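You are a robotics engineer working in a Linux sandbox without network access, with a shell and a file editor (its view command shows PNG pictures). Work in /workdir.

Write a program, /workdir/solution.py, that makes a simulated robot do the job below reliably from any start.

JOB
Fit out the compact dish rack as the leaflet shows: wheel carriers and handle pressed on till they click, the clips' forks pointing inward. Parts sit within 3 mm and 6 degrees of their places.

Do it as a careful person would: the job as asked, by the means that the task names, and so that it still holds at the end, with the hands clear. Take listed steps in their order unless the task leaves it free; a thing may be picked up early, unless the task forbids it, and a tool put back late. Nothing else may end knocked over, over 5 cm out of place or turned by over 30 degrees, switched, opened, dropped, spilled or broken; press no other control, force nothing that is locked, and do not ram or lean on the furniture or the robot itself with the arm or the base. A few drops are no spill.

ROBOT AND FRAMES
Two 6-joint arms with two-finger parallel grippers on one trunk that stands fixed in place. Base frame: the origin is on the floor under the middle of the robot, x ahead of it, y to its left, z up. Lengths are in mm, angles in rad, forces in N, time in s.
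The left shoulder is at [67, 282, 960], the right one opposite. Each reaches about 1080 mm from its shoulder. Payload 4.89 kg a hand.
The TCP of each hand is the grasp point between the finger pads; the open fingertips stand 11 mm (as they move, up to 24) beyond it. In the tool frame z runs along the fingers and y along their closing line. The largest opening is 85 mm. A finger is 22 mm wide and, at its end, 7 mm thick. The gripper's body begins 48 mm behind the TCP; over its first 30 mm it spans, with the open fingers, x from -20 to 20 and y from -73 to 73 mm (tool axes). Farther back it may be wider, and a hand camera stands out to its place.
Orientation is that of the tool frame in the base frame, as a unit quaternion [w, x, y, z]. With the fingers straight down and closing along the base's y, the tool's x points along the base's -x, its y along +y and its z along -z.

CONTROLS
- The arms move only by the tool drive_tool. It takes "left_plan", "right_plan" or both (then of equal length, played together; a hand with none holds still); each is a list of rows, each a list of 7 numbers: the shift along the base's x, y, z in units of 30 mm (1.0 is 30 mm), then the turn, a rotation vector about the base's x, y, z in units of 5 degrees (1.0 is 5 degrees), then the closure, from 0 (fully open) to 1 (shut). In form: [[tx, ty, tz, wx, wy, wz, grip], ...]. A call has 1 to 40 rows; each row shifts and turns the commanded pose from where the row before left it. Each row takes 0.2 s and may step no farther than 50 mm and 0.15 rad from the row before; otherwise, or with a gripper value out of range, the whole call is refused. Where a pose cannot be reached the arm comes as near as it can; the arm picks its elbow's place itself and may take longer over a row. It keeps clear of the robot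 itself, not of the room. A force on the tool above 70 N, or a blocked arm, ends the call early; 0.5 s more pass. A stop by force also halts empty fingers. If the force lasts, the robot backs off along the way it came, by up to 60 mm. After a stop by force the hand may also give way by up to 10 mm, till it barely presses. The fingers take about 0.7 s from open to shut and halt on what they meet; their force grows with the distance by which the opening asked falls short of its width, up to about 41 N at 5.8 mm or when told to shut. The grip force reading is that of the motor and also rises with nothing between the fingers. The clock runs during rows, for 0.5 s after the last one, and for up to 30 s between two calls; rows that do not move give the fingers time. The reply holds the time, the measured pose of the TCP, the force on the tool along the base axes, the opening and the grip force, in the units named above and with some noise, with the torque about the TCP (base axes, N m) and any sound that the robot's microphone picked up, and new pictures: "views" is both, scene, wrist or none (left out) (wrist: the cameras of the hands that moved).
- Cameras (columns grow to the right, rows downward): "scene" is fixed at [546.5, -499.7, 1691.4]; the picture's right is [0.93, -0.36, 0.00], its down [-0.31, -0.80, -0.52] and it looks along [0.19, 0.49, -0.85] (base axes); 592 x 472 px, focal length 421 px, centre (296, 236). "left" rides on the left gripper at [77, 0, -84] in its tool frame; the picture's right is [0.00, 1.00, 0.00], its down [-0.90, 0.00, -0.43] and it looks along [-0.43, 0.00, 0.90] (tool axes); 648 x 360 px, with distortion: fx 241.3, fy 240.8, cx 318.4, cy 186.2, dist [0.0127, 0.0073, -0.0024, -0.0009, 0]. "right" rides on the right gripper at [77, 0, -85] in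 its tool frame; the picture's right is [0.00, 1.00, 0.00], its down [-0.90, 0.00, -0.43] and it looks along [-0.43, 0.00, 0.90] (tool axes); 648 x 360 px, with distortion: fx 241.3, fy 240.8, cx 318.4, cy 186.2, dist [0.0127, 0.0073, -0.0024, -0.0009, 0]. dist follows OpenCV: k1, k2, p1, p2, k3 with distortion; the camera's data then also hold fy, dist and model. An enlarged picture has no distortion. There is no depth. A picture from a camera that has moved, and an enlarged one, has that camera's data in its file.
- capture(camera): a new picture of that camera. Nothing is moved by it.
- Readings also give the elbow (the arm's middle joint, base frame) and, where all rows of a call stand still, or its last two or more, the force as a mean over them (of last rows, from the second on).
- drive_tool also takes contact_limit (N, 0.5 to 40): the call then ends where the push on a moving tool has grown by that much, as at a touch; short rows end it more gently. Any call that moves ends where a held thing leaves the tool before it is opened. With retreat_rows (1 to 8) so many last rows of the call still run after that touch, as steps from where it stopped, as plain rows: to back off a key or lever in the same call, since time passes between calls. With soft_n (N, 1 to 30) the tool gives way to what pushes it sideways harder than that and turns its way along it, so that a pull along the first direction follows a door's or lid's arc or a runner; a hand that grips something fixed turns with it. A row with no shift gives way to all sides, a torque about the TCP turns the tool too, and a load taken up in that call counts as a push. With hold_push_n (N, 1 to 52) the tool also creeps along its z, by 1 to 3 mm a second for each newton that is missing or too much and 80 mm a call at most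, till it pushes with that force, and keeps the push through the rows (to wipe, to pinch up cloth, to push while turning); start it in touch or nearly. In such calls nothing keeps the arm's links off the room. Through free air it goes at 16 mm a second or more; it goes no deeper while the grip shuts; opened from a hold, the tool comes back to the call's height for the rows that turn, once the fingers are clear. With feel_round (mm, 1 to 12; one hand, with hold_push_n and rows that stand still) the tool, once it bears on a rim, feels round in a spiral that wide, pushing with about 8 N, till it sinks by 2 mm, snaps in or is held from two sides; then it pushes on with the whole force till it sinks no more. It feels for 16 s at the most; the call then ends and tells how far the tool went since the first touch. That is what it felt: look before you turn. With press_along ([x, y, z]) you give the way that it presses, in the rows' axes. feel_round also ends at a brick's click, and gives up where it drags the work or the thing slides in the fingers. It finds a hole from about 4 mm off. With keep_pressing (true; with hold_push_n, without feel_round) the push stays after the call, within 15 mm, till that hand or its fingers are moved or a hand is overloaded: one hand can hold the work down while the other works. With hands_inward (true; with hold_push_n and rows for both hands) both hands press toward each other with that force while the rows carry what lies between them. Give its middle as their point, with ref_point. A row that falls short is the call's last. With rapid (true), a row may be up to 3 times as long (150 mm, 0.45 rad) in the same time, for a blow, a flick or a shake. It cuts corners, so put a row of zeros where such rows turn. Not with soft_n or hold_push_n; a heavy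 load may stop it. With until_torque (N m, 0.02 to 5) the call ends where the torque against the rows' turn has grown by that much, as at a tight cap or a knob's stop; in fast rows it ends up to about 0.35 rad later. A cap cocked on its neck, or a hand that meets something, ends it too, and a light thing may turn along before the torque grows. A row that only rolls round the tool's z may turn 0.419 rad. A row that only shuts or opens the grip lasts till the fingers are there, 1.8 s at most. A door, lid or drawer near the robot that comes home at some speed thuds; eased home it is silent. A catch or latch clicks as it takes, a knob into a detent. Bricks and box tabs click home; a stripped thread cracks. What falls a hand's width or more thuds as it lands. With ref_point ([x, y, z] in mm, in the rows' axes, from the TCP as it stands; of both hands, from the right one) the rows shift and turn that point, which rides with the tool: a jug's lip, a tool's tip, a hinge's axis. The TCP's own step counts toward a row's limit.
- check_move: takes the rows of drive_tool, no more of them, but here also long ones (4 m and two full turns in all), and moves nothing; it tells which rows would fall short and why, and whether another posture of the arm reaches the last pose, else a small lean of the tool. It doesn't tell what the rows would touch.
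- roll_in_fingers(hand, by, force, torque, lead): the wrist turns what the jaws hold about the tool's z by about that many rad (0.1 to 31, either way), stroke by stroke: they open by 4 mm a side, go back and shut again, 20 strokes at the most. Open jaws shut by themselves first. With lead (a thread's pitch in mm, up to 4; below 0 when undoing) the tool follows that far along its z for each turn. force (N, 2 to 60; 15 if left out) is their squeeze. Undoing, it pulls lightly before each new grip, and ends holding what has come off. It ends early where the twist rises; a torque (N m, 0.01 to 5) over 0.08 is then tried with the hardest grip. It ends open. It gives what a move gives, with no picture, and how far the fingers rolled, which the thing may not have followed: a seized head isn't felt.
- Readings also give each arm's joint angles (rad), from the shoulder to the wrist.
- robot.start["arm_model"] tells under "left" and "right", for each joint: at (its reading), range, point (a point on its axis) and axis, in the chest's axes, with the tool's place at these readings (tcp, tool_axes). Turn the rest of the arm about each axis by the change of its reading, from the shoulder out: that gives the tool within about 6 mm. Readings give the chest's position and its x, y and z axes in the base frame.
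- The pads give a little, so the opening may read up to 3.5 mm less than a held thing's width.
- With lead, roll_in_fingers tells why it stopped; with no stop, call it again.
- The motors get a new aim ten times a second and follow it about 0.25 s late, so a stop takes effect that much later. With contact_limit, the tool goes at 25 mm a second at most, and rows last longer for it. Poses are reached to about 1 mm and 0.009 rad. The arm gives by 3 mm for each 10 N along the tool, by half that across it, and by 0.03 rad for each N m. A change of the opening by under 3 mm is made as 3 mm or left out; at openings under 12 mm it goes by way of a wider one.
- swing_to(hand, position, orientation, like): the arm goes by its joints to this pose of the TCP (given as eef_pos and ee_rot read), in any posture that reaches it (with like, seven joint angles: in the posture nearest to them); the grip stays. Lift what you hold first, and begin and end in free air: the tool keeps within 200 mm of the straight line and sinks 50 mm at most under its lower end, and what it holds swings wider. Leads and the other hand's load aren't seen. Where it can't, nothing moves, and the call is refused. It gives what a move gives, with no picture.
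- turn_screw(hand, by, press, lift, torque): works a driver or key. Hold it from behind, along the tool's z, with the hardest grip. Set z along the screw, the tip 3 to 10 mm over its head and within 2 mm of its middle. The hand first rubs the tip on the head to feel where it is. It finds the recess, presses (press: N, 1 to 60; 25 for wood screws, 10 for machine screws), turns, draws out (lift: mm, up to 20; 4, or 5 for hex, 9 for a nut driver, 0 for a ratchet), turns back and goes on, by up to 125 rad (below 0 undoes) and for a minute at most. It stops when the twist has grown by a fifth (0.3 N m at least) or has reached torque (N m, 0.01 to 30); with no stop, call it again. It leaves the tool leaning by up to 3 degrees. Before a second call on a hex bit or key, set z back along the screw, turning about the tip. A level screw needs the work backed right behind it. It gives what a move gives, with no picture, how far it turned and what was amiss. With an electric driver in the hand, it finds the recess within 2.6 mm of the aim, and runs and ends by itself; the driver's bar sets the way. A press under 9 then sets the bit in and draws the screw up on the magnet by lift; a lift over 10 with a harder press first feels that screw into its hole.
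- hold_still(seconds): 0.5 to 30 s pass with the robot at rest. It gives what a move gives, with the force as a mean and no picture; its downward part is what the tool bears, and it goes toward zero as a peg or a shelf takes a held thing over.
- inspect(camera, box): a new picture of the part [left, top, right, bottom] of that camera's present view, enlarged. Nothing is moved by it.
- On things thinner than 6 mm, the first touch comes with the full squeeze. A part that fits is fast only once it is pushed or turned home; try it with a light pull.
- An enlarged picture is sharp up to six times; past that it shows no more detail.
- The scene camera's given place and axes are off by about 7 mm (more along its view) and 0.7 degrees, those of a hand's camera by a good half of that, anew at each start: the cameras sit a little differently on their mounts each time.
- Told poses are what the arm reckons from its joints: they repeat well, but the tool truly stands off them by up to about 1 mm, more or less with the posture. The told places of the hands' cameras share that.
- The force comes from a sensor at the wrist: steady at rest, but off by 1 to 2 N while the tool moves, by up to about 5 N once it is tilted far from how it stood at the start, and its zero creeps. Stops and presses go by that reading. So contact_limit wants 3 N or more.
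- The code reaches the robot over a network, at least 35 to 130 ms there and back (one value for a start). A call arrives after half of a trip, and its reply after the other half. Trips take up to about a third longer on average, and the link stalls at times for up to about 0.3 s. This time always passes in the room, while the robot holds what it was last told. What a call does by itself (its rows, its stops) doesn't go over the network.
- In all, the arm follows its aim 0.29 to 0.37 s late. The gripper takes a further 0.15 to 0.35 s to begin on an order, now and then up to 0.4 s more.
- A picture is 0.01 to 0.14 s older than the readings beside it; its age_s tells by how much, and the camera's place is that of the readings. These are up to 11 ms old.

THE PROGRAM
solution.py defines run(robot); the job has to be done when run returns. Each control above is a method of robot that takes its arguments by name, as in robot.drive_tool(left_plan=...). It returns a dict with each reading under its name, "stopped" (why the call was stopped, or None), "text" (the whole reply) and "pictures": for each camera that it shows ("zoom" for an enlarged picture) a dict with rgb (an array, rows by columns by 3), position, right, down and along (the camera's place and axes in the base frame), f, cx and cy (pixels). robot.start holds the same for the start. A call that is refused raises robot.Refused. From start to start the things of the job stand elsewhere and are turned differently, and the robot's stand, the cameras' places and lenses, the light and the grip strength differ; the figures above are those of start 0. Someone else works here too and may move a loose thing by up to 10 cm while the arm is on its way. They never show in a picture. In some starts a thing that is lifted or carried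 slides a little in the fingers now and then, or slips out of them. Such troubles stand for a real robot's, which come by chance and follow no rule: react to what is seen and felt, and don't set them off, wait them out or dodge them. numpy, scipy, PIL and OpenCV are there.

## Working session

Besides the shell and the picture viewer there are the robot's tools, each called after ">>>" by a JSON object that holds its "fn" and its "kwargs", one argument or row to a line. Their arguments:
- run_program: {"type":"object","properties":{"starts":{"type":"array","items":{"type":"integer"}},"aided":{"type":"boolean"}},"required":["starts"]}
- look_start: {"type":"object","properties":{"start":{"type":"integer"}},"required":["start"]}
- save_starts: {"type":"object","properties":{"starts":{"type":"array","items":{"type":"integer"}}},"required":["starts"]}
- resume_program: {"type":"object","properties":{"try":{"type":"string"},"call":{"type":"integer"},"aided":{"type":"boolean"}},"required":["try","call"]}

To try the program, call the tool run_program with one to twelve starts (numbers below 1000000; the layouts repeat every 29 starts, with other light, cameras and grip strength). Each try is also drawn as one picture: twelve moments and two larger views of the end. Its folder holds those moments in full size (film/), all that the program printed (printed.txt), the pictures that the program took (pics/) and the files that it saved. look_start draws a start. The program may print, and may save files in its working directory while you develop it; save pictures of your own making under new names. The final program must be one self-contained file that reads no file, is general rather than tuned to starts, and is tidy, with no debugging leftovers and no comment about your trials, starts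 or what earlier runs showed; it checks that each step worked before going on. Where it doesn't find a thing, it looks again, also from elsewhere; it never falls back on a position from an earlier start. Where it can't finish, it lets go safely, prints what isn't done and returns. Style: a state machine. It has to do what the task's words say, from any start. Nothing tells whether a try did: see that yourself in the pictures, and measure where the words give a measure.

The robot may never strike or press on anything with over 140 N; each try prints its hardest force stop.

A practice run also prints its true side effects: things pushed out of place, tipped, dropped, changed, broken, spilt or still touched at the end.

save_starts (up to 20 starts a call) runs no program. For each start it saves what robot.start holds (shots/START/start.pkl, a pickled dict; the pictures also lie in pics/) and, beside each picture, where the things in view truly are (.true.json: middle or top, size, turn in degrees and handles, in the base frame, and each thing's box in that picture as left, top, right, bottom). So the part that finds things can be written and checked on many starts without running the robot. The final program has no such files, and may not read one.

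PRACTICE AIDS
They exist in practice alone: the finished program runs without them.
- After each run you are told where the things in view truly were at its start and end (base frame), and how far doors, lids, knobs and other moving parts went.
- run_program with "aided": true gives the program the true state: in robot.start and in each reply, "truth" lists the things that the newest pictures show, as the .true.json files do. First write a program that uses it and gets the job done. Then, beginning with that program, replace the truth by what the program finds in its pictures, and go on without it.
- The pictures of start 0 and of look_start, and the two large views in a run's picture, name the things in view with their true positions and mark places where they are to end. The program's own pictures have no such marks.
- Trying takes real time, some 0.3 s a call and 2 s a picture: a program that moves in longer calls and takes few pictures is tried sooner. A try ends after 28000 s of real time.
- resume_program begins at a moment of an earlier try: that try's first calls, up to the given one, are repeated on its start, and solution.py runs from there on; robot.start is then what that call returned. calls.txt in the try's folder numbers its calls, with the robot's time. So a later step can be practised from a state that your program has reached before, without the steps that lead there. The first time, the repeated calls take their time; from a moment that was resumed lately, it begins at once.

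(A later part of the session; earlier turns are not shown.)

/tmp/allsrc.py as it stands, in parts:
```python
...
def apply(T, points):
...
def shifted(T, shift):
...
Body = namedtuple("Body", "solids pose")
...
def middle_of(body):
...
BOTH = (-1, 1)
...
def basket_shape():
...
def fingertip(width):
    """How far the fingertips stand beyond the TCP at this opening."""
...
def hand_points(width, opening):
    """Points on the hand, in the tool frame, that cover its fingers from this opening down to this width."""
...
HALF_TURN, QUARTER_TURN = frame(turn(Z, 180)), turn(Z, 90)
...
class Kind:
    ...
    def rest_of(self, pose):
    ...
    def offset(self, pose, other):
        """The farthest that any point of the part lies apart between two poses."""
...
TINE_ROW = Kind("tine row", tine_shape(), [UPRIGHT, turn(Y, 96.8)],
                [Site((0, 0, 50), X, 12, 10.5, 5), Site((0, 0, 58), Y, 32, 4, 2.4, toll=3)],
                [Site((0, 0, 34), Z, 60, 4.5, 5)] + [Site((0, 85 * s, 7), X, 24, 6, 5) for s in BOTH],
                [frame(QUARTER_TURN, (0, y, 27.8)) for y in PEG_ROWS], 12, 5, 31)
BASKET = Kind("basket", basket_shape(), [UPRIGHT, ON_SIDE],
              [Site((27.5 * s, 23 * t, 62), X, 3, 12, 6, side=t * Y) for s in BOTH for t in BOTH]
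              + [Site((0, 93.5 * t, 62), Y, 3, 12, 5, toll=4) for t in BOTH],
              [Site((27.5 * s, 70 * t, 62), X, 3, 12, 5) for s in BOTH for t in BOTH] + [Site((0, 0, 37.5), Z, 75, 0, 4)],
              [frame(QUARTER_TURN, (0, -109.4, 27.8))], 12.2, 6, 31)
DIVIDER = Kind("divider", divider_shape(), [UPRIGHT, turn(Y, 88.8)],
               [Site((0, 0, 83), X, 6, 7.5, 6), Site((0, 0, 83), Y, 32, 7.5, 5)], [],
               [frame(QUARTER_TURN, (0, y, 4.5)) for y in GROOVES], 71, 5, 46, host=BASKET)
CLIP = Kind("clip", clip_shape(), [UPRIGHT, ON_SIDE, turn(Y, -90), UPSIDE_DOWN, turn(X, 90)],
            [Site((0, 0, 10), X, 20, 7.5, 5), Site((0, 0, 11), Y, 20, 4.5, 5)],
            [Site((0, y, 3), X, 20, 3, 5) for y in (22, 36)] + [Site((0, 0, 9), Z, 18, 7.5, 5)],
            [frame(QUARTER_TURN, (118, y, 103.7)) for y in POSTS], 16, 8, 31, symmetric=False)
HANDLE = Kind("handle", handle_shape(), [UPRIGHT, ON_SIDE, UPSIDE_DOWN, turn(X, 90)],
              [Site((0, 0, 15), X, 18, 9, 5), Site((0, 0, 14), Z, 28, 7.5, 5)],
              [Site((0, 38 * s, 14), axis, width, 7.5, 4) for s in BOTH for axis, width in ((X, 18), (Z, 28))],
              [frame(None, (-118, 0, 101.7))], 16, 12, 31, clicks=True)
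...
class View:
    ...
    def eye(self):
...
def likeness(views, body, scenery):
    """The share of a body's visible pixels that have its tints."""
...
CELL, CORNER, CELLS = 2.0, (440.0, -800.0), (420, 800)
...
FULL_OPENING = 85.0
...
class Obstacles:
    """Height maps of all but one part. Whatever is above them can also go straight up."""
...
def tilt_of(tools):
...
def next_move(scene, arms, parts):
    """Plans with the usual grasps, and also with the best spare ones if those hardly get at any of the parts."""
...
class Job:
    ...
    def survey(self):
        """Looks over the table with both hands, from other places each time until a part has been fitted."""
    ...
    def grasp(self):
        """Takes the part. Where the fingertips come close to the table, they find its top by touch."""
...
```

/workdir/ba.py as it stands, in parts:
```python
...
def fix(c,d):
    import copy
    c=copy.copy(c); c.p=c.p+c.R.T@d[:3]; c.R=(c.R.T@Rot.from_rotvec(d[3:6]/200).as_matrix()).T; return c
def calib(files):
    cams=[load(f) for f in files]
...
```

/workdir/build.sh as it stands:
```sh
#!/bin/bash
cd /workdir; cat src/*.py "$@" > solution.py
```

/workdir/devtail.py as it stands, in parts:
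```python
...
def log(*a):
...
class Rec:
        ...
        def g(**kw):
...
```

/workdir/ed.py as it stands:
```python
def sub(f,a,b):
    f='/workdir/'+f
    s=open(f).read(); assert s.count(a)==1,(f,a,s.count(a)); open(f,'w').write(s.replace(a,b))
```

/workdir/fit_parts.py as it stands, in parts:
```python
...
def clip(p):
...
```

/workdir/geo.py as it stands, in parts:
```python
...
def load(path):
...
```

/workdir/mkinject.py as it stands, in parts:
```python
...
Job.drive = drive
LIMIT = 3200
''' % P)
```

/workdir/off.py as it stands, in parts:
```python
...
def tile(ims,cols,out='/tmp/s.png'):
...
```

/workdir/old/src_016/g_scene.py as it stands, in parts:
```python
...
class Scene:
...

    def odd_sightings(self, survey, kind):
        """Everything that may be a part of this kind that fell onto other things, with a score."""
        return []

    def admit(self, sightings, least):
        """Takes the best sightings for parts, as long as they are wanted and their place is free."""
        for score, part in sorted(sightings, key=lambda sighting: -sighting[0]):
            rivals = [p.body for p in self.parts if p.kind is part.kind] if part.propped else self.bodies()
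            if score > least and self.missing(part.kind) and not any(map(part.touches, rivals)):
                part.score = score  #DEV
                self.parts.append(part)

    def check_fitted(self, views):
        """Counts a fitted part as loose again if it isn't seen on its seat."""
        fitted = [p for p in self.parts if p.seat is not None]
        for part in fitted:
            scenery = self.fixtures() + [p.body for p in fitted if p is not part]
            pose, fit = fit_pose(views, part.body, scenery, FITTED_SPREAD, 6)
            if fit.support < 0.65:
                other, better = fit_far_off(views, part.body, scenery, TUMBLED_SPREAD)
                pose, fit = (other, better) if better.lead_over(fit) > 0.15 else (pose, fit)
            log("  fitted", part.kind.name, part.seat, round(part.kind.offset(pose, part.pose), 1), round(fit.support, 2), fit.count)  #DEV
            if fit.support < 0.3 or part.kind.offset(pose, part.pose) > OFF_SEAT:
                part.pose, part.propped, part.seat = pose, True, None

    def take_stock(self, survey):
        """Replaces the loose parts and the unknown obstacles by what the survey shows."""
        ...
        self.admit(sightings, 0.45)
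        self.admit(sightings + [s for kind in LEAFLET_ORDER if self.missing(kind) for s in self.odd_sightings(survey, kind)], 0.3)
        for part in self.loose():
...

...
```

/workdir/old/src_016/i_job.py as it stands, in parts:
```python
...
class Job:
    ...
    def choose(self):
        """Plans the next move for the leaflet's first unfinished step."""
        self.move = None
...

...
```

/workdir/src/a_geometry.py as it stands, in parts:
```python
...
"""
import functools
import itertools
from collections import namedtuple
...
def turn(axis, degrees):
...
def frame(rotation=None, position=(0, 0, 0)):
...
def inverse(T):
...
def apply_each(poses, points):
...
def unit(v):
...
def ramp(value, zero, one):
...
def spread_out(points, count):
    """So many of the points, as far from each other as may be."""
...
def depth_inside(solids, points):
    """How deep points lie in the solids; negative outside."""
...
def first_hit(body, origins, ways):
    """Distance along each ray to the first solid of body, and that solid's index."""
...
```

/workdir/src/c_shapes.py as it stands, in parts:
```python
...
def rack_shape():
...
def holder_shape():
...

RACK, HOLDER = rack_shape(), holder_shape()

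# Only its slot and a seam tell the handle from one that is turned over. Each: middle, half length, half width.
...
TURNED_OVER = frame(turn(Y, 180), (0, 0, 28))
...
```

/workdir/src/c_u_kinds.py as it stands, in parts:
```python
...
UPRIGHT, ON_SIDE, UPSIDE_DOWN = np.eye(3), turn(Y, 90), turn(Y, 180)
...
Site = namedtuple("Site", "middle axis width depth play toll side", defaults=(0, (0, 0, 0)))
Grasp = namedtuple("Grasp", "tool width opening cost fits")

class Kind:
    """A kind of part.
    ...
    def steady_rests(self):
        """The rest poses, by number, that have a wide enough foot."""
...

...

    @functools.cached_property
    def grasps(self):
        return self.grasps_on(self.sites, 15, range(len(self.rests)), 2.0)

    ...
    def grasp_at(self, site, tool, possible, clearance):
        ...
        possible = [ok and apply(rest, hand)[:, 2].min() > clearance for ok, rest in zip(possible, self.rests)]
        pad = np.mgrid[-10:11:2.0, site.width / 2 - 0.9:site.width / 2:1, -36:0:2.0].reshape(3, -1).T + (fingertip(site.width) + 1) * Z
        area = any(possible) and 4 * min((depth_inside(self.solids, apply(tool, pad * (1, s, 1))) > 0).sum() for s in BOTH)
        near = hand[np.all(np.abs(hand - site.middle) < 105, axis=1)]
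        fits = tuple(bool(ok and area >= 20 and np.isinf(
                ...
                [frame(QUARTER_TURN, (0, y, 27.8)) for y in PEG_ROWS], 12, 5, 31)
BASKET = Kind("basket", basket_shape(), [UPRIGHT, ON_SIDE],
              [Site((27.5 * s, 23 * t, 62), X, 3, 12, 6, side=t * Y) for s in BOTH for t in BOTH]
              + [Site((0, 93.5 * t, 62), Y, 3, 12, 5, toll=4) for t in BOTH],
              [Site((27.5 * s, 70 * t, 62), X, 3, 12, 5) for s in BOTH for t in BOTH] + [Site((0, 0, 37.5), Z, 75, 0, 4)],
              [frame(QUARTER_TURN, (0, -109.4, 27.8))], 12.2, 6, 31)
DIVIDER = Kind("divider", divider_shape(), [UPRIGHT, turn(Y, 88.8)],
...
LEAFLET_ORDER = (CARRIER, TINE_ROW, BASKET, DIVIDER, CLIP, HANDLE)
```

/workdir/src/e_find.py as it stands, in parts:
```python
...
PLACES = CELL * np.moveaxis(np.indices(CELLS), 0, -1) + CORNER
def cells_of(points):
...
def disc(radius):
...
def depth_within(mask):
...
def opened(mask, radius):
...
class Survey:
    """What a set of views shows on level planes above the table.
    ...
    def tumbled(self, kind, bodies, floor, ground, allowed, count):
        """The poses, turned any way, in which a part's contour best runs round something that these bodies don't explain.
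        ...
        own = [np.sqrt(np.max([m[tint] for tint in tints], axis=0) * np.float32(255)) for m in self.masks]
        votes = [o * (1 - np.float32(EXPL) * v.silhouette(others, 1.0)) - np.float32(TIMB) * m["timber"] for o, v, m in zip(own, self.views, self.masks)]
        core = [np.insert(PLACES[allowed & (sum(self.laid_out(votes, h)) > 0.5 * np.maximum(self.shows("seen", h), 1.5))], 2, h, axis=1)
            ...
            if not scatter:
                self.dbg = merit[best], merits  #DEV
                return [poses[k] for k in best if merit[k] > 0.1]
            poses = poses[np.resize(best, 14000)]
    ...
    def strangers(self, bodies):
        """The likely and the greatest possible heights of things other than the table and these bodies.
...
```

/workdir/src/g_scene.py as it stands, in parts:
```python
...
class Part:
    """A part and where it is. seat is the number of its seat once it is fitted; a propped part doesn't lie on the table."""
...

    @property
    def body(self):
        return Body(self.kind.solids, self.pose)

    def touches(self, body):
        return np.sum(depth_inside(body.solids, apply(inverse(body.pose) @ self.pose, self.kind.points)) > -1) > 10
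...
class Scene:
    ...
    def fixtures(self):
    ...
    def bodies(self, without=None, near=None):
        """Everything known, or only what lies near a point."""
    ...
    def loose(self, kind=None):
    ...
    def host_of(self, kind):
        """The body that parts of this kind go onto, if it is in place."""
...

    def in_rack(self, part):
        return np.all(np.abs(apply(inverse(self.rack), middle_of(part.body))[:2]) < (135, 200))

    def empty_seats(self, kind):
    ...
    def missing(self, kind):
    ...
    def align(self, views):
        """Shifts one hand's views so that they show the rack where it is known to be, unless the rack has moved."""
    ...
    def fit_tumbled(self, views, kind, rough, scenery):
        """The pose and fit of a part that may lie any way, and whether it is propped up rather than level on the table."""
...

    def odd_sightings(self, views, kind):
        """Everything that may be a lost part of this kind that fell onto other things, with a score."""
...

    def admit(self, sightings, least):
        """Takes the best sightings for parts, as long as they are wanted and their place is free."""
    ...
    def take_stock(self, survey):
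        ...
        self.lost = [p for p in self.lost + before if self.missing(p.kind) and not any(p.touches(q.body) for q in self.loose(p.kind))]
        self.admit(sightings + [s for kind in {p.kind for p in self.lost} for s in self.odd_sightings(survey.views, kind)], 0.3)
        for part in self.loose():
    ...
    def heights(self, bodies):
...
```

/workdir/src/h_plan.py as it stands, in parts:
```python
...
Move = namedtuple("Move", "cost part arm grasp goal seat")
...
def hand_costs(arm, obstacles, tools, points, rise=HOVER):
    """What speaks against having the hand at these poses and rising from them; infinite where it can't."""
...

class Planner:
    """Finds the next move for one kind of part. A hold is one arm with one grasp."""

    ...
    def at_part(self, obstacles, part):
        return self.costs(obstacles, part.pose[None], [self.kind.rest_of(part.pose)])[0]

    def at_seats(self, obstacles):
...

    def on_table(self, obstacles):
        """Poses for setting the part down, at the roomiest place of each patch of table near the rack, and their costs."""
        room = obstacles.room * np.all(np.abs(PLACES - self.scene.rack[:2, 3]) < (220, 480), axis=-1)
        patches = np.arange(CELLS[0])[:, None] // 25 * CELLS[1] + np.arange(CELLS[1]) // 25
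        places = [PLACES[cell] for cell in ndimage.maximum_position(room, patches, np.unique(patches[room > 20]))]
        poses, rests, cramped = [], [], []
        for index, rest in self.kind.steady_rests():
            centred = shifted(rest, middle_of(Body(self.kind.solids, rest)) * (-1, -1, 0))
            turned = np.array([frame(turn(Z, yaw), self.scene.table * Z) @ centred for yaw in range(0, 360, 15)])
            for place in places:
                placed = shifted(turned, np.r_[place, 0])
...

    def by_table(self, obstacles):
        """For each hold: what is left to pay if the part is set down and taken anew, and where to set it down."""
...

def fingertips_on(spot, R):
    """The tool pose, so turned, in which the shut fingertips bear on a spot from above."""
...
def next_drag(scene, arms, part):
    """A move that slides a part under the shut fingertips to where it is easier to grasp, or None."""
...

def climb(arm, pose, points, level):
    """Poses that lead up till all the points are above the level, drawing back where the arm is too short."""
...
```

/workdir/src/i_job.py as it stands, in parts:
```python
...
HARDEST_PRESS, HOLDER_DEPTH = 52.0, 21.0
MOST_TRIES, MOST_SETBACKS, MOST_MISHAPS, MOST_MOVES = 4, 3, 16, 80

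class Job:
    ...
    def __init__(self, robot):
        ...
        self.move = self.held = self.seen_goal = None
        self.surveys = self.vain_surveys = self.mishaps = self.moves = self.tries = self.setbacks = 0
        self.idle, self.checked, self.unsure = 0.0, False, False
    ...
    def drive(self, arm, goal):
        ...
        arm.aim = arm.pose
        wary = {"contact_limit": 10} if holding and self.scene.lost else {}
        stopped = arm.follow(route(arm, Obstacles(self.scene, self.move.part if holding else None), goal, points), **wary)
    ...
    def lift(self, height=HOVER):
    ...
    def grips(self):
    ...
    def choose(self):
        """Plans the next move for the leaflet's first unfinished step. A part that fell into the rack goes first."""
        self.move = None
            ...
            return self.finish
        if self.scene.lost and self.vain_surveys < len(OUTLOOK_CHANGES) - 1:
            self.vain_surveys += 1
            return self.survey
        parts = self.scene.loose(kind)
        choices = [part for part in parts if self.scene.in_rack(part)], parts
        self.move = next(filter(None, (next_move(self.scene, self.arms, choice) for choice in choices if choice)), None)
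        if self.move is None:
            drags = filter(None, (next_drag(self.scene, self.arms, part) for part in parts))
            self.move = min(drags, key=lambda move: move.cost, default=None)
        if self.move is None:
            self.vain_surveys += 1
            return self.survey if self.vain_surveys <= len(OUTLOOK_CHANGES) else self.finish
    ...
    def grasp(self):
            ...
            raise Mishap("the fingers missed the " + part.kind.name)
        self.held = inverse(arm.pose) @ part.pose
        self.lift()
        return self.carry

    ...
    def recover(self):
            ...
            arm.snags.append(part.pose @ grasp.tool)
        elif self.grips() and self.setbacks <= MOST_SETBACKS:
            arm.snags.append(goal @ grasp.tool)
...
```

```bash
cd /workdir && python3 - <<'EOF'
from ed import sub
s=open('src/g_scene.py').read()
a=s.index('    def odd_sightings'); b=s.index('    def admit')
new='''    def odd_sightings(self, survey, kind):
        """Everything that may be a lost part of this kind that fell onto other things, with a score."""
        known, host, last = self.bodies(), self.host_of(kind), [p.pose for p in self.lost if p.kind is kind]
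        floor, ground = self.heights([Body(BOARD, self.rack), *self.fixtures()[1:]]), cv2.dilate(self.heights(known), disc(4))
        roughs = [host.pose @ kind.seats[seat] for seat in self.empty_seats(kind) if host]
        for pose in last:
            points = apply(pose, kind.points)
            roughs.append(shifted(pose, (self.table + ground[cells_of(points)] - points[:, 2]).max() * Z))
        away = np.min([np.linalg.norm(PLACES - pose[:2, 3], axis=-1) for pose in last], axis=0)
        unfurnished = (depth_within(~opened(self.strangers[1] > 0, 45)) > 12) & (survey.top > 0)
        for near, far, count in ((0, 60, 12), (60, 140, 10), (140, 320, 8)):
            roughs += survey.tumbled(kind, known, floor, ground, unfurnished & (away >= near) & (away < far), count)
        for rough in roughs:
            pose, fit, propped = self.fit_tumbled(survey.views, kind, rough, known)
            part = Part(kind, pose, propped)
            log("  odd", kind.name, middle_of(part.body).round(), round(fit.support, 2), fit.count, round(likeness(survey.views, part.body, known), 2), round(self.sunk(part), 1))  #DEV
            if self.sunk(part) < 4:
                yield 0.8 * fit.support * np.sqrt(likeness(survey.views, part.body, known)), part

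    def sunk(self, part):
        """How deep a part would reach into the table or the wooden things on it."""
        points = apply(part.pose, part.kind.points)
        floor = self.heights([Body(BOARD, self.rack), *self.fixtures()[1:]])
        return np.max(self.table + cv2.erode(floor, disc(4))[cells_of(points)] - points[:, 2])

'''
open('src/g_scene.py','w').write(s[:a]+new+s[b:])
sub('src/g_scene.py','self.odd_sightings(survey.views, kind)','self.odd_sightings(survey, kind)')
sub('src/c_shapes.py','RACK, HOLDER = rack_shape(), holder_shape()','RACK, HOLDER = rack_shape(), holder_shape()\nBOARD = RACK[:1]')
sub('src/e_find.py','np.float32(EXPL)','np.float32(0.5)')
sub('src/e_find.py','np.float32(TIMB)','np.float32(0.3)')
sub('src/e_find.py','                self.dbg = merit[best], merits  #DEV\n','')
EOF
cat > bench.py <<'EOF'
"""odd-search bench: python3 bench.py [-v] [names]"""
from t47 import *
CASES=[('021_start4',441,(464,486,508),CLIP,(822,71,773)),('021_start12',583,(605,627,649),CLIP,(815,32,773)),
 ('021_start14',268,(291,313,373),DIVIDER,(884,-187,772)),('021_start8',248,(271,293,315),BASKET,(925,-418,784)),
 ('019_start7',559,(580,602,624),HANDLE,None),('019_start18',356,(378,),TINE_ROW,None)]
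def setup(run,s,call,kind):
    j=state(run,s); sc=j.scene; V=survey(run,call)
    for views in (V[:5],V[5:]): sc.align(views)
    c=[p for p in sc.parts if p.kind is kind]
    gone=max(c,key=lambda p:p.pose[2,3])
    sc.parts.remove(gone); sc.lost=[gone]
    if call>=373 and run=='021_start14': sc.parts=[p for p in state(run,351).scene.parts if not(p.kind is kind and p.seat is None)]
    return sc,V
TR=pickle.load(open('bench_truth.pkl','rb'))
def err(kind,P,T): return min(kind.offset(P@tw,T) for tw in kind.twins+([TURNED_OVER,TURNED_OVER@HALF_TURN] if kind is HANDLE else []))
if __name__=='__main__':
    import st
    args=[a for a in sys.argv[1:] if a!='-v']
    if '-v' in sys.argv: st.log=lambda *a: a[0]=='  odd' and print(*a)
    ims=[]
    for run,s,calls,kind,truth in CASES:
        if args and not any(a in run+kind.name for a in args): continue
        for call in calls:
            sc,V=setup(run,s,call,kind); t=time.time()
            S=sorted(sc.odd_sightings(Survey(V,sc.table),kind),key=lambda s:-s[0])
            print(run,call,kind.name,'%.0fs'%(time.time()-t),' '.join('%.2f e%d'%(s,err(kind,p.pose,TR[run])) for s,p in S[:7]),flush=True)
            if S: ims+=[cv2.resize(i,(220,220),interpolation=cv2.INTER_AREA) for i in crops(V,S[0][1].body,sc.bodies(),np.ptp(kind.corners,axis=0).max()*0.7,2)]
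    tile(ims,6)
EOF
export OMP_NUM_THREADS=1; (timeout 570 python3 bench.py start4 start14 start18 > /tmp/b1.txt 2>&1 &) ; timeout 570 python3 bench.py start12 start8 start7 > /tmp/b2.txt 2>&1; cat /tmp/b1.txt /tmp/b2.txt
```

```text
021_start4 464 clip 89s 0.54 e0 0.54 e0 0.54 e0 0.51 e1 0.42 e29 0.41 e29 0.35 e34
021_start4 486 clip 74s 0.69 e166 0.69 e166 0.57 e172 0.35 e385 0.27 e207 0.27 e378 0.23 e192
021_start4 508 clip 73s 0.64 e166 0.55 e2 0.53 e1 0.52 e1 0.44 e29 0.43 e29 0.33 e22
021_start14 291 divider 78s 0.78 e0 0.78 e0 0.78 e1 0.78 e1 0.77 e0 0.77 e1 0.76 e2
021_start14 313 divider 67s 0.78 e0 0.78 e0 0.78 e0 0.78 e0 0.78 e0 0.78 e0 0.78 e0
021_start14 373 divider 71s 0.78 e5 0.78 e5 0.78 e5 0.78 e4 0.78 e5 0.78 e5 0.78 e5
021_start12 605 clip 88s 0.54 e29 0.53 e29 0.40 e2 0.39 e0 0.37 e281 0.36 e282 0.35 e286
021_start12 627 clip 73s 0.35 e261 0.32 e289 0.30 e277 0.29 e67 0.27 e285 0.26 e61 0.26 e285
021_start12 649 clip 83s 0.34 e68 0.32 e58 0.30 e363 0.29 e90 0.28 e66 0.25 e314 0.23 e285
021_start8 271 basket 65s 0.68 e0 0.68 e0 0.45 e75 0.45 e75 0.45 e75 0.33 e96 0.30 e55
021_start8 293 basket 70s 0.67 e0 0.67 e0 0.67 e0 0.67 e0 0.47 e95 0.47 e95 0.47 e95
021_start8 315 basket 60s 0.63 e2 0.63 e2 0.62 e2 0.62 e2 0.62 e2 0.62 e2 0.45 e96
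019_start7 580 handle 62s 0.69 e1 0.69 e1 0.40 e19 0.40 e36 0.38 e61 0.37 e39 0.35 e61
```

```bash
cd /workdir && cat /tmp/b1.txt | tail -1; cat t10.py; cat > t50.py <<'EOF'
from bench import *
def describe(m):
    k = m.part.kind; d = lambda P: 'r%d(%d,%d)' % (k.rest_of(P), P[0, 3], P[1, 3])
    return ' '.join([k.name, m.arm.side, d(m.part.pose), '>', d(m.goal) if m.seat is None else 'S%d' % m.seat, 'w%d' % m.grasp.width,
        'tilt %d/%d' % (round(tilt_of(m.part.pose @ m.grasp.tool)), round(tilt_of(m.goal @ m.grasp.tool))), 'cost %.1f' % m.cost])
if __name__=='__main__':
  for run,s,calls,kind,truth in CASES:
    if sys.argv[1:] and not any(a in run for a in sys.argv[1:]): continue
    sc,V=setup(run,s,calls[0],kind); j=state(run,s); j.scene=sc
    p=Part(kind,TR[run],True); sc.parts.append(p); sc.lost=[]
    S=Survey(V,sc.table); sc.strangers=np.array(S.strangers(sc.bodies()))
    t=time.time(); m=next_move(sc,j.arms,[p])
    r=kind.rest_of(p.pose)
    print(run,kind.name,middle_of(p.body),'rest',r,'off %.0f'%np.degrees(np.arccos(kind.rests[r][2,:3]@p.pose[2,:3])),m and describe(m),'%.0fs'%(time.time()-t))
EOF
export OMP_NUM_THREADS=1; timeout 570 python3 t50.py
```

```text
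021_start14 373 divider 71s 0.78 e5 0.78 e5 0.78 e5 0.78 e4 0.78 e5 0.78 e5 0.78 e5
from st import *
def desc(P,k): return '%s(%d,%d)'%('r%d'%k.rest_of(P),P[0,3],P[1,3])
def sim(j,kinds=LEAFLET_ORDER):
    sc=j.scene; t0=time.time(); n=0
    for kind in LEAFLET_ORDER:
        line=[]
        for it in range(20 if kind in kinds else 0):
            if not sc.empty_seats(kind) or not sc.loose(kind): break
            m=next_move(sc,j.arms,sc.loose(kind))
            if m is None: m=next_drag(sc,j.arms,sc.loose(kind)[0]); line.append('DRAG')
            if m is None: line.append('STUCK '+str([desc(p.pose,kind) for p in sc.loose(kind)])+str(sc.empty_seats(kind))); break
            a,b=m.part.pose@m.grasp.tool,m.goal@m.grasp.tool
            line.append('%s %s>%s w%d %d/%d c%.1f'%(m.arm.side[0],desc(m.part.pose,kind),desc(m.goal,kind) if m.seat is None else 'S%d'%m.seat,m.grasp.width,round(tilt_of(a)),round(tilt_of(b)),m.cost))
            O=Obstacles(sc,m.part); pts=np.concatenate([hand_points(m.grasp.width,m.grasp.opening),apply(inverse(m.grasp.tool),kind.points)])
            setpose(m.arm,shifted(a,HOVER*Z))
            try: R=route(m.arm,O,shifted(b,(35 if m.seat is None else kind.engage+GAP)*Z),pts)
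            except Mishap: line[-1]+=' NOWAY'
            m.part.pose,m.part.seat=m.goal,m.seat; n+=1
        if line: print('  ',kind.name[:5],' | '.join(line))
        for p,k in zip(sc.loose(kind),sc.empty_seats(kind)): p.pose,p.seat=sc.host_of(kind).pose@kind.seats[k],k
    print('rack',sc.rack[:2,3].round(),'moves',n,'time',round(time.time()-t0))
if __name__=='__main__':
    for a in sys.argv[1:]: sim(state(a.split(':')[0],int(a.split(':')[1])))
021_start4 clip [821.65  70.3  774.28] rest 3 off 10 None 2s
021_start12 clip [814.36  31.12 774.71] rest 0 off 19 None 3s
021_start14 divider [ 883.54 -187.08  772.14] rest 1 off 13 None 1s
021_start8 basket [ 922.09 -416.93  785.2 ] rest 2 off 30 None 21s
019_start7 handle [676.35  50.   789.11] rest 1 off 23 None 1s
019_start18 tine row [775.7   27.26 800.2 ] rest 0 off 1 tine row left r0(775,27) > S3 w12 tilt 1/0 cost 0.3 1s
```

```bash
cd /workdir && python3 - <<'EOF'
from ed import sub
s=open('src/h_plan.py').read()
a=s.index('    def on_table'); b=s.index('    def by_table')
s=s[:a]+'''    def on_table(self, obstacles):
        """Poses for setting the part down in a steady rest, and their costs."""
        poses, costs = [], []
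        for index, rest in self.kind.steady_rests():
            placed, cramped = free_places(self.scene, obstacles, self.kind, rest)
            poses.append(placed)
            costs.append(self.costs(obstacles, placed, np.full(len(placed), index)) + cramped[:, None])
        return np.concatenate(poses), np.concatenate(costs)

'''+s[b:]
open('src/h_plan.py','w').write(s)
sub('src/h_plan.py','''class Planner:
''','''def free_places(scene, obstacles, kind, rest):
    """A resting part's poses at the roomiest place of each patch of table near the rack, and how cramped it is there."""
    room = obstacles.room * np.all(np.abs(PLACES - scene.rack[:2, 3]) < (220, 480), axis=-1)
    patches = np.arange(CELLS[0])[:, None] // 25 * CELLS[1] + np.arange(CELLS[1]) // 25
    places = [PLACES[cell] for cell in ndimage.maximum_position(room, patches, np.unique(patches[room > 20]))]
    centred = shifted(rest, middle_of(Body(kind.solids, rest)) * (-1, -1, 0))
    turned = np.array([frame(turn(Z, yaw), scene.table * Z) @ centred for yaw in range(0, 360, 15)])
    poses = np.reshape([shifted(turned, np.r_[place, 0]) for place in places], (-1, 4, 4))
    least = obstacles.room[cells_of(apply_each(poses, kind.points))].min(axis=1)
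    return poses[least > 11], 0.5 * ramp(least[least > 11], 35, 10)


class Planner:
''')
sub('src/h_plan.py','''def fingertips_on(spot, R):''','''def pinches_on(scene, arms, part):
    """The best few ways to take a part as it lies by any two opposite faces, as moves without a goal."""
    around, above = Obstacles(scene, part), Obstacles(scene)
    moves = []
    for (axis, width, middles), play in itertools.product(part.kind.opposite_faces, (4, 8, 13)):
        closing, opening = part.pose[:3, :3] @ axis, width + 2 * play
        if abs(closing[2]) > 0.75 or opening > FULL_OPENING:
            continue
        tools = []
        for angle, side in itertools.product(range(-45, 46, 9), BOTH):
            along = turn(closing, angle) @ unit(closing[2] * closing - Z)
            R = np.column_stack([np.cross(side * closing, along), side * closing, along])
            tools += [frame(R, middle + (3 - fingertip(width)) * along) for middle in apply(part.pose, middles)]
        tools = np.array(tools)
        flimsy = 150 / np.maximum(part.kind.pad_area(inverse(part.pose) @ tools, width), 1)
        for arm in arms:
            costs = flimsy + hand_costs(arm, around, tools, hand_points(width, opening)) + play / 10
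            costs[np.isinf(hand_costs(arm, above, tools, hand_points(opening, opening)))] = np.inf
            grasp = Grasp(inverse(part.pose) @ tools[costs.argmin()], width, opening, 0, ())
            moves.append(Move(costs.min(), part, arm, grasp, None, None))
    return sorted((move for move in moves if move.cost < 15), key=lambda move: move.cost)


def next_rescue(scene, arms, part):
    """A move that lifts a part out of a tight place and sets it on the table, turned as it is, or None."""
    obstacles = Obstacles(scene, part)
    for move in pinches_on(scene, arms, part):
        points = hand_points(move.grasp.width, move.grasp.opening)
        lowest = min(apply(part.pose, part.kind.corners)[:, 2].min(), apply(part.pose @ move.grasp.tool, points)[:, 2].min() - 1)
        poses, cramped = free_places(scene, obstacles, part.kind, shifted(part.pose, -lowest * Z))
        away = np.linalg.norm(poses[:, :3, 3] - part.pose[:3, 3], axis=1)
        costs = hand_costs(move.arm, obstacles, poses @ move.grasp.tool, points) + 4 * cramped + np.abs(away - 150) / 400
        if np.isfinite(costs).any():
            return move._replace(goal=poses[costs.argmin()])
    return None


def next_clearing(scene, arms, part):
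    """A move that takes away one of the parts that keep the hands from getting at this one, or None."""
    def distance(other):
        return np.linalg.norm(apply(other.pose, other.kind.points)[:, None, :2] - apply(part.pose, part.kind.points)[:, :2], axis=2).min()

    movable = [p for p in scene.parts if p is not part and (p.seat is None or p.kind is TINE_ROW)]
    near, cleared = sorted((p for p in movable if distance(p) < 45), key=distance), copy.copy(scene)
    cleared.parts = [p for p in scene.parts if p not in near]
    if not near or not pinches_on(cleared, arms, part):
        return None
    return next(filter(None, (next_rescue(scene, arms, other) for other in near)), None)


def fingertips_on(spot, R):''')
sub('src/a_geometry.py','import functools\n','import copy\nimport functools\n')
sub('src/c_u_kinds.py','''        pad = np.mgrid[-10:11:2.0, site.width / 2 - 0.9:site.width / 2:1, -36:0:2.0].reshape(3, -1).T + (fingertip(site.width) + 1) * Z
        area = any(possible) and 4 * min((depth_inside(self.solids, apply(tool, pad * (1, s, 1))) > 0).sum() for s in BOTH)
''','''        area = any(possible) and self.pad_area(tool[None], site.width)[0]
''')
sub('src/c_u_kinds.py','''    @functools.cached_property
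    def grasps(self):''','''    def pad_area(self, tools, width):
        """For each tool pose, the lesser of the areas on which the two pads bear."""
        pad = np.mgrid[-10:11:2.0, width / 2 - 0.9:width / 2:1, -36:0:2.0].reshape(3, -1).T + (fingertip(width) + 1) * Z
        return 4 * np.min([(depth_inside(self.solids, apply_each(tools, pad * (1, s, 1))) > 0).sum(axis=1) for s in BOTH], axis=0)

    @functools.cached_property
    def opposite_faces(self):
        """Each pair of flat outer faces: the axis and width between them, and points midway all over them."""
        body, faces = Body(self.solids, np.eye(4)), []
        for axis in (X, Y, Z):
            spans = [[0.0] if k else np.arange(c.min() + 0.5, c.max(), 2.0) for k, c in zip(axis, self.corners.T)]
            grid = np.stack(np.meshgrid(*spans), axis=-1).reshape(-1, 3)
            low, high = (s * (300 - first_hit(body, grid + 300 * s * axis, -s * axis)[0].clip(0, 999)) for s in BOTH)
            widths = (high - low).round()
            for width, count in zip(*np.unique(widths, return_counts=True)):
                if width > 2 and count > 25:
                    faces.append((axis, width, spread_out((grid + np.outer(low + high, axis) / 2)[widths == width], 45)))
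        return faces

    @functools.cached_property
    def grasps(self):''')
EOF
cat > t50.py <<'EOF'
from bench import *
def describe(m):
    k = m.part.kind; d = lambda P: 'r%d(%d,%d)' % (k.rest_of(P), P[0, 3], P[1, 3])
    return ' '.join([k.name, m.arm.side, d(m.part.pose), '>', d(m.goal) if m.seat is None else 'S%d' % m.seat, 'w%d/%d' % (m.grasp.width,m.grasp.opening),
        'tilt %d/%d' % (round(tilt_of(m.part.pose @ m.grasp.tool)), round(tilt_of(m.goal @ m.grasp.tool))), 'cost %.1f' % m.cost, 'tip',str(apply(m.grasp.tool,fingertip(m.grasp.width)*Z).round())])
if __name__=='__main__':
  for k in LEAFLET_ORDER: print(k.name,[('XYZ'[int(a.argmax())],w,len(m)) for a,w,m in k.opposite_faces])
  for run,s,calls,kind,truth in CASES:
    if sys.argv[1:] and not any(a in run for a in sys.argv[1:]): continue
    sc,V=setup(run,s,calls[0],kind); j=state(run,s); j.scene=sc
    p=Part(kind,TR[run],True); sc.parts.append(p); sc.lost=[]
    S=Survey(V,sc.table); sc.strangers=np.array(S.strangers(sc.bodies()))
    r=kind.rest_of(p.pose)
    print(run,kind.name,middle_of(p.body),'rest',r,'off %.0f'%np.degrees(np.arccos(kind.rests[r][2,:3]@p.pose[2,:3])))
    for _ in range(5):
        t=time.time(); m=next_rescue(sc,j.arms,p) or next_clearing(sc,j.arms,p)
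        print('    ',m and describe(m),'%.0fs'%(time.time()-t))
        if not m or m.part is p: break
        m.part.pose,m.part.seat=m.goal,None
EOF
export OMP_NUM_THREADS=1; timeout 570 python3 t50.py
```

```text
wheel carrier [('X', 13.0, 45), ('X', 20.0, 45), ('Y', 36.0, 45), ('Z', 11.0, 45), ('Z', 30.0, 45), ('Z', 31.0, 30)]
tine row [('X', 3.0, 45), ('X', 4.0, 45), ('X', 5.0, 45), ('X', 12.0, 45), ('X', 24.0, 45), ('Y', 32.0, 45), ('Y', 186.0, 45), ('Z', 4.0, 45), ('Z', 5.0, 45), ('Z', 14.0, 45), ('Z', 60.0, 45)]
basket [('X', 58.0, 45), ('Y', 190.0, 45), ('Z', 3.0, 45), ('Z', 73.0, 45), ('Z', 75.0, 45)]
divider [('X', 3.0, 45), ('X', 6.0, 45), ('Y', 32.0, 30), ('Y', 51.0, 36), ('Z', 20.0, 32)]
clip [('X', 20.0, 45), ('Y', 20.0, 45), ('Z', 5.0, 45), ('Z', 18.0, 45)]
handle [('X', 18.0, 45), ('Y', 110.0, 45), ('Z', 28.0, 45)]
021_start4 clip [821.65  70.3  774.28] rest 3 off 10
     tine row left r0(775,85) > r0(776,298) w12/20 tilt 0/0 cost 0.7 tip [ 0. -0. 40.] 29s
     tine row left r0(775,45) > r0(888,348) w12/20 tilt 0/0 cost 0.7 tip [ 0. -0. 40.] 23s
     tine row left r0(775,125) > r0(938,398) w12/20 tilt 0/0 cost 0.7 tip [ 0. -0. 40.] 28s
     clip left r3(803,70) > r3(638,-184) w20/28 tilt 2/2 cost 1.3 tip [0. 3. 7.] 3s
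021_start12 clip [814.36  31.12 774.71] rest 0 off 19
     tine row left r0(775,45) > r0(776,298) w12/20 tilt 0/0 cost 0.7 tip [ 0. -0. 40.] 17s
     clip left r0(833,28) > r0(930,266) w20/28 tilt 2/2 cost 3.4 tip [-1. -0. 14.] 3s
021_start14 divider [ 883.54 -187.08  772.14] rest 1 off 13
     divider right r1(881,-142) > r1(783,-253) w51/59 tilt 3/3 cost 4.1 tip [ 2.  0. 52.] 2s
021_start8 basket [ 922.09 -416.93  785.2 ] rest 2 off 30
     basket right r2(923,-384) > r2(799,278) w75/83 tilt 32/32 cost 3.2 tip [25. 42. 38.] 3s
019_start7 handle [676.35  50.   789.11] rest 1 off 23
     None 3s
019_start18 tine row [775.7   27.26 800.2 ] rest 0 off 1
     tine row left r0(775,27) > r0(776,198) w12/20 tilt 0/0 cost 0.7 tip [-0. -0. 40.] 11s
```

```bash
cd /workdir && python3 - <<'EOF'
from ed import sub
sub('src/c_u_kinds.py','''BASKET = Kind("basket", basket_shape(), [UPRIGHT, ON_SIDE],
              [Site((27.5 * s, 23 * t, 62), X, 3, 12, 6, side=t * Y) for s in BOTH for t in BOTH]
              + [Site((0, 93.5 * t, 62), Y, 3, 12, 5, toll=4) for t in BOTH],
              [Site((27.5 * s, 70 * t, 62), X, 3, 12, 5) for s in BOTH for t in BOTH] + [Site((0, 0, 37.5), Z, 75, 0, 4)],
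''','''BASKET = Kind("basket", basket_shape(), [UPRIGHT, ON_SIDE, UPSIDE_DOWN, turn(X, 90)],
              [Site((27.5 * s, 23 * t, 62), X, 3, 12, 6, side=t * Y) for s in BOTH for t in BOTH]
              + [Site((0, 93.5 * t, 62), Y, 3, 12, 5, toll=4) for t in BOTH]
              + [Site((0, 78 * t, z), X, 58, 4.5, 5, toll=6) for t in BOTH for z in (17, 58)]
              + [Site((12 * s, 78 * t, 37.5), Z, 75, 4.5, 4.5, toll=6) for s in BOTH for t in BOTH],
              [Site((27.5 * s, 70 * t, 62), X, 3, 12, 5) for s in BOTH for t in BOTH],
''')
EOF
cat > t51.py <<'EOF'
from t50 import *
from t10 import sim
t=time.time(); G=BASKET.grasps; print(len(G),time.time()-t)
import collections
print(collections.Counter((g.width,tuple(int(f) for f in g.fits)) for g in G))
run,s,calls,kind,truth=CASES[3]
sc,V=setup(run,s,calls[0],kind); j=state(run,s); j.scene=sc
p=Part(kind,TR[run],True); sc.parts.append(p); sc.lost=[]
S=Survey(V,sc.table); sc.strangers=np.array(S.strangers(sc.bodies()))
m=next_move(sc,j.arms,[p]); print(m and describe(m))
for r in (1,3):
  for pos,yaw in (((799,278),20),((700,-300),100)):
    p.pose=frame(turn(Z,yaw),(*pos,sc.table))@BASKET.rests[r]; p.seat=None
    for _ in range(5):
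        t=time.time(); m=next_move(sc,j.arms,[p]); print('   ',m and describe(m),'%.0fs'%(time.time()-t))
        if not m or m.seat is not None: break
        p.pose=m.goal
    print()
EOF
export OMP_NUM_THREADS=1; timeout 570 python3 t51.py
```

```text
368 17.768138885498047
Counter({(3, (1, 0, 0, 0, 0, 0)): 84, (58, (0, 0, 1, 0, 0, 0)): 22, (58, (1, 0, 0, 0, 0, 0)): 22, (75, (0, 0, 0, 0, 1, 0)): 22, (75, (0, 1, 0, 0, 0, 0)): 22, (58, (0, 0, 0, 1, 0, 0)): 18, (58, (0, 0, 0, 0, 0, 1)): 18, (58, (0, 0, 1, 1, 0, 0)): 16, (58, (1, 0, 0, 0, 0, 1)): 16, (58, (0, 0, 1, 0, 0, 1)): 16, (58, (1, 0, 0, 1, 0, 0)): 16, (75, (0, 0, 0, 0, 0, 1)): 16, (75, (0, 0, 0, 0, 1, 1)): 16, (75, (0, 1, 0, 1, 0, 0)): 16, (75, (0, 1, 0, 0, 0, 1)): 16, (75, (0, 0, 0, 1, 1, 0)): 16, (75, (0, 0, 0, 1, 0, 0)): 16})
basket right r4(923,-384) > r3(684,-386) w75/84 tilt 64/30 cost 25.9 tip [ 16. -82.  38.]
    basket left r1(799,278) > r5(706,315) w75/84 tilt 60/30 cost 25.5 tip [-16.  82.  38.] 20s
    basket left r5(706,315) > r0(688,380) w58/68 tilt 45/45 cost 12.3 tip [  0. -75.  14.] 18s
    basket left r0(688,380) > S0 w3/15 tilt 0/0 cost 0.6 tip [28. 23. 50.] 1s

    basket left r1(700,-300) > r3(702,-344) w75/84 tilt 45/45 cost 25.6 tip [-9. 75. 38.] 16s
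    basket right r3(702,-344) > r0(890,-458) w58/68 tilt 45/45 cost 12.3 tip [  0. -81.  55.] 15s
    basket right r0(890,-458) > S0 w3/15 tilt 0/0 cost 0.3 tip [28. 23. 50.] 1s

    basket left r3(799,278) > r0(738,298) w58/68 tilt 30/60 cost 13.5 tip [ 0. 74. 56.] 20s
    basket left r0(738,298) > S0 w3/15 tilt 0/0 cost 0.6 tip [28. 23. 50.] 1s

    basket right r3(700,-300) > r0(890,-458) w58/68 tilt 30/60 cost 13.0 tip [ 0. 74. 56.] 15s
    basket right r0(890,-458) > S0 w3/15 tilt 0/0 cost 0.3 tip [28. 23. 50.] 1s
```

```bash
cd /workdir && python3 - <<'EOF'
from ed import sub
sub('src/c_u_kinds.py','''    def pad_area(self, tools, width):
        """For each tool pose, the lesser of the areas on which the two pads bear."""''','''    def pad_areas(self, tools, width):
        """The areas on which the two pads bear at this width, for each tool pose."""''')
sub('src/c_u_kinds.py','''        return 4 * np.min([(depth_inside(self.solids, apply_each(tools, pad * (1, s, 1))) > 0).sum(axis=1) for s in BOTH], axis=0)''',
'''        return 4 * np.column_stack([(depth_inside(self.solids, apply_each(tools, pad * (1, s, 1))) > 0).sum(axis=1) for s in BOTH])''')
sub('src/c_u_kinds.py','self.pad_area(tool[None], site.width)[0]','self.pad_areas(tool[None], site.width).min()')
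sub('src/c_u_kinds.py','if width > 2 and count > 25:','if 2 < width < 77 and count > 25:')
sub('src/h_plan.py','''        flimsy = 150 / np.maximum(part.kind.pad_area(inverse(part.pose) @ tools, width), 1)
''','''        bearing, blocked = (part.kind.pad_areas(inverse(part.pose) @ tools, w) for w in (width, width + 5))
        flimsy = np.where(blocked.any(axis=1), np.inf, 150 / np.maximum(bearing.min(axis=1), 1))
''')
sub('src/h_plan.py','''        return self.costs(obstacles, part.pose[None], [self.kind.rest_of(part.pose)])[0]
''','''        return self.costs(obstacles, part.pose[None], [self.kind.rest_of(part.pose)])[0] + (np.inf if part.askew else 0)
''')
sub('src/g_scene.py','''    def touches(self, body):''','''    @property
    def askew(self):
        return self.kind.rests[self.kind.rest_of(self.pose)][2, :3] @ self.pose[2, :3] < np.cos(np.radians(15))

    def touches(self, body):''')
sub('src/g_scene.py','''    def in_rack(self, part):
        return np.all(np.abs(apply(inverse(self.rack), middle_of(part.body))[:2]) < (135, 200))
''','''    def strays(self):
        """The loose parts that lie in the rack."""
        return [p for p in self.loose() if p.propped and np.all(np.abs(apply(inverse(self.rack), middle_of(p.body))[:2]) < (135, 200))]

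    def still_lost(self):
        return any(self.missing(part.kind) for part in self.lost)
''')
sub('src/i_job.py','holding and self.scene.lost else','holding and self.scene.still_lost() else')
sub('src/i_job.py','''        if self.scene.lost and self.vain_surveys < len(OUTLOOK_CHANGES) - 1:
            self.vain_surveys += 1
            return self.survey
        parts = self.scene.loose(kind)
        choices = [part for part in parts if self.scene.in_rack(part)], parts
        self.move = next(filter(None, (next_move(self.scene, self.arms, choice) for choice in choices if choice)), None)
        if self.move is None:
            drags = filter(None, (next_drag(self.scene, self.arms, part) for part in parts))
            self.move = min(drags, key=lambda move: move.cost, default=None)
        if self.move is None:
''','''        if self.scene.still_lost() and self.vain_surveys < len(OUTLOOK_CHANGES) - 1:
            self.vain_surveys += 1
            return self.survey
        self.move = next(filter(None, options(self.scene, self.arms, kind, self.rescues < MOST_RESCUES)), None)
        if self.move is None:
''')
sub('src/i_job.py','''"""Plans the next move for the leaflet's first unfinished step. A part that fell into the rack goes first."""''','''"""Plans the next move for the leaflet's first unfinished step."""''')
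sub('src/i_job.py','MOST_TRIES, MOST_SETBACKS, MOST_MISHAPS, MOST_MOVES = 4, 3, 16, 80','MOST_TRIES, MOST_SETBACKS, MOST_RESCUES, MOST_MISHAPS, MOST_MOVES = 4, 3, 10, 16, 80')
sub('src/i_job.py','self.mishaps = self.moves = self.tries','self.mishaps = self.moves = self.rescues = self.tries')
sub('src/i_job.py','''        self.held = inverse(arm.pose) @ part.pose
        self.lift()
''','''        self.held, part.seat = inverse(arm.pose) @ part.pose, None
        if not grasp.fits:
            self.rescues, self.unsure = self.rescues + 1, True
        self.lift()
''')
sub('src/i_job.py','elif self.grips() and self.setbacks <= MOST_SETBACKS:','elif self.grips() and grasp.fits and self.setbacks <= MOST_SETBACKS:')
sub('src/h_plan.py','''def climb(arm''','''def options(scene, arms, kind, may_rescue):
    """The moves that may come next for a kind of part, best first; None for one that can't be made.

    What lies in the rack is taken out before all else.
    """
    for parts, on_table in ((scene.strays(), False), (scene.loose(kind), True)):
        due = [part for part in parts if part.kind is kind]
        if due:
            yield next_move(scene, arms, due)
        if on_table:
            drags = filter(None, (next_drag(scene, arms, part) for part in due if not part.propped))
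            yield min(drags, key=lambda move: move.cost, default=None)
        for plan, part in itertools.product((next_rescue, next_clearing), parts if may_rescue else ()):
            yield plan(scene, arms, part)


def climb(arm''')
sub('src/c_u_kinds.py','''Grasp = namedtuple(''','''# The tool's pose in the part's frame. fits tells for each rest pose whether the grasp suits it.
Grasp = namedtuple(''')
EOF
./build.sh devtail.py && python3 lint.py; export OMP_NUM_THREADS=1; timeout 570 python3 t50.py | tail -16
```

```text
unused ['run', 'traceback']
unused methods ['__getattr__']
self attrs never set []
long lines 25
021_start4 clip [821.65  70.3  774.28] rest 3 off 10
     tine row left r0(775,85) > r0(776,298) w12/20 tilt 0/0 cost 0.7 tip [ 0. -0. 40.] 24s
     tine row left r0(775,45) > r0(888,348) w12/20 tilt 0/0 cost 0.7 tip [ 0. -0. 40.] 24s
     tine row left r0(775,125) > r0(938,398) w12/20 tilt 0/0 cost 0.7 tip [ 0. -0. 40.] 25s
     clip left r3(803,70) > r3(638,-184) w20/28 tilt 2/2 cost 1.3 tip [0. 3. 7.] 4s
021_start12 clip [814.36  31.12 774.71] rest 0 off 19
     tine row left r0(775,45) > r0(776,298) w12/20 tilt 0/0 cost 0.7 tip [ 0. -0. 40.] 23s
     clip left r0(833,28) > r0(930,266) w20/28 tilt 2/2 cost 3.4 tip [-1. -0. 14.] 3s
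021_start14 divider [ 883.54 -187.08  772.14] rest 1 off 13
     divider right r1(881,-142) > r1(783,-253) w51/59 tilt 3/3 cost 4.1 tip [ 2.  0. 52.] 2s
021_start8 basket [ 922.09 -416.93  785.2 ] rest 4 off 30
     basket right r4(923,-384) > r4(799,278) w75/83 tilt 32/32 cost 3.2 tip [25. 42. 38.] 6s
019_start7 handle [676.35  50.   789.11] rest 1 off 23
     None 3s
019_start18 tine row [775.7   27.26 800.2 ] rest 0 off 1
     tine row left r0(775,27) > r0(776,198) w12/20 tilt 0/0 cost 0.7 tip [-0. -0. 40.] 16s
```

```bash
cd /workdir && head -3 inject.py | cut -c1-600; for s in 1 4 8 11 12 14; do echo "== $s"; grep -E "INJECTED" runs/021_start$s/log.txt; done; for s in 3 13 16; do grep MOVE runs/019_start$s/log.txt | cut -d' ' -f3- | sed 's/ tilt.*//' | tr '\n' '|'; echo; done
```

```text
PLANS = {(609, 243, 1046): {('divider', 1): 0.1, ('clip', 1): 0.6}, (656, 375, 1105): {('divider', 2): 0.6, ('clip', 2): 1.0}, (542, 144, 1103): {('basket', 1): 0.1, ('divider', 3): 1.0}, (518, 215, 1113): {('basket', 1): 0.6}, (611, 253, 1040): {('clip', 1): 0.85, ('basket', 1): 1.0}, (620, 357, 1093): {('divider', 1): 0.35, ('handle', 1): 0.75}}
== 1
[312] INJECTED DROP divider [ 918.57 -238.17  845.59]
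[428] INJECTED DROP clip [ 836.55 -196.39  926.18]
== 4
[333] INJECTED DROP divider [ 831.6  -144.64  886.41]
[438] INJECTED DROP clip [893.    65.23 874.79]
== 8
[245] INJECTED DROP basket [ 936.85 -471.56  864.02]
== 11
[273] INJECTED DROP basket [ 828.54 -217.81  885.67]
== 12
[322] INJECTED DROP basket [775.01 -64.97 793.45]
[580] INJECTED DROP clip [872.98  52.83 885.68]
== 14
[265] INJECTED DROP divider [ 881.75 -185.9   885.33]
wheel carrier right r0(802,-126) > S0 w36|wheel carrier right r0(737,-145) > S1 w36|wheel carrier right r1(615,-105) > r0(738,-152) w36|wheel carrier left r0(738,-151) > S2 w36|wheel carrier right r1(998,-128) > r1(693,-99) w36|wheel carrier right r1(694,-100) > r0(688,-122) w36|wheel carrier left r0(687,-121) > S3 w36|tine row left r0(865,452) > S0 w12|tine row left r0(697,456) > S1 w12|tine row left r0(759,459) > S2 w12|tine row left r0(811,469) > S3 w12|tine row left r0(993,405) > r0(688,548) w12|tine row left r0(688,548) > S4 w12|basket right r0(842,-267) > S0 w3|divider right r0(885,-130) > S1 w6|divider right r0(885,-170) > S2 w6|divider right r0(885,-90) > S0 w6|clip left r0(669,-205) > S0 w20|clip left r0(688,-297) > S1 w20|handle left r1(640,489) > r5(625,-245) w28|handle right r5(626,-245) > S0 w18|
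wheel carrier right r0(712,-237) > S0 w36|wheel carrier right r0(787,-228) > S1 w36|wheel carrier right r1(620,-198) > r0(630,352) w36|wheel carrier left r0(630,352) > S2 w36|wheel carrier right r1(1053,-242) > r0(648,-200) w36|wheel carrier left r0(648,-199) > S3 w36|tine row left r0(757,392) > S0 w12|tine row left r0(678,379) > S1 w12|tine row left r0(882,383) > S2 w12|tine row left r0(973,170) > S3 w32|tine row left r0(1010,423) > S4 w32|basket right r0(864,-358) > S0 w3|divider right r0(874,-188) > S0 w6|divider right r0(872,-266) > S1 w6|divider right r0(873,-228) > S2 w6|clip left r0(608,-394) > S0 w20|clip left r0(634,-336) > S0 w20|clip right r0(735,-383) > r0(643,-250) w20|clip left r0(642,-251) > S1 w20|handle right r4(589,117) > r4(610,194) w0|handle left r1(609,192) > r1(700,360) w28|handle left r1(700,361) > r5(644,-264) w28|handle left r5(644,-263) > S0 w18|
wheel carrier right r1(614,-112) > r0(638,298) w36|wheel carrier left r0(638,298) > S2 w36|wheel carrier left r1(656,-257) > r0(688,524) w36|wheel carrier left r0(688,523) > S3 w36|wheel carrier right r1(959,-257) > r1(695,-296) w32|wheel carrier right r1(695,-296) > r0(802,-250) w36|wheel carrier right r0(802,-250) > S0 w36|wheel carrier right r1(964,-67) > r1(695,-296) w32|wheel carrier right r1(695,-296) > r0(676,-308) w36|wheel carrier right r0(675,-307) > S1 w36|tine row left r0(808,379) > S0 w12|tine row left r0(695,356) > S1 w12|tine row left r0(755,362) > S2 w12|tine row left r0(874,380) > S3 w12|tine row left r0(1025,403) > S4 w32|basket right r0(870,-378) > S0 w3|divider right r0(887,-182) > S0 w6|divider right r0(892,-261) > S1 w6|divider right r0(889,-222) > S2 w6|clip right r0(758,-198) > S0 w20|clip right r0(705,-399) > r0(638,-253) w20|clip left r0(637,-253) > S1 w20|handle left r1(646,431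) > r3(651,-258) w28|handle right r3(652,-258) > S0 w18|
```

```bash
cd /workdir && sed -i 's/LIMIT = 3200/LIMIT = 4200/' mkinject.py && python3 mkinject.py "{4:{('clip',2):1.0}, 14:{('divider',1):0.35,('handle',1):0.75}, 8:{('basket',1):0.1,('tine row',2):0.7}, 3:{('wheel carrier',4):0.5,('tine row',3):0.75,('divider',2):0.9}, 13:{('tine row',4):0.6,('handle',2):0.5}, 16:{('wheel carrier',1):0.5,('tine row',3):1.0,('divider',3):0.75}}" && ./build.sh devtail.py inject.py && python3 lint.py; mkdir -p old/src_022 && cp src/*.py old/src_022/
```

```text
unused ['run', 'traceback']
unused methods ['__getattr__']
self attrs never set []
long lines 26
```

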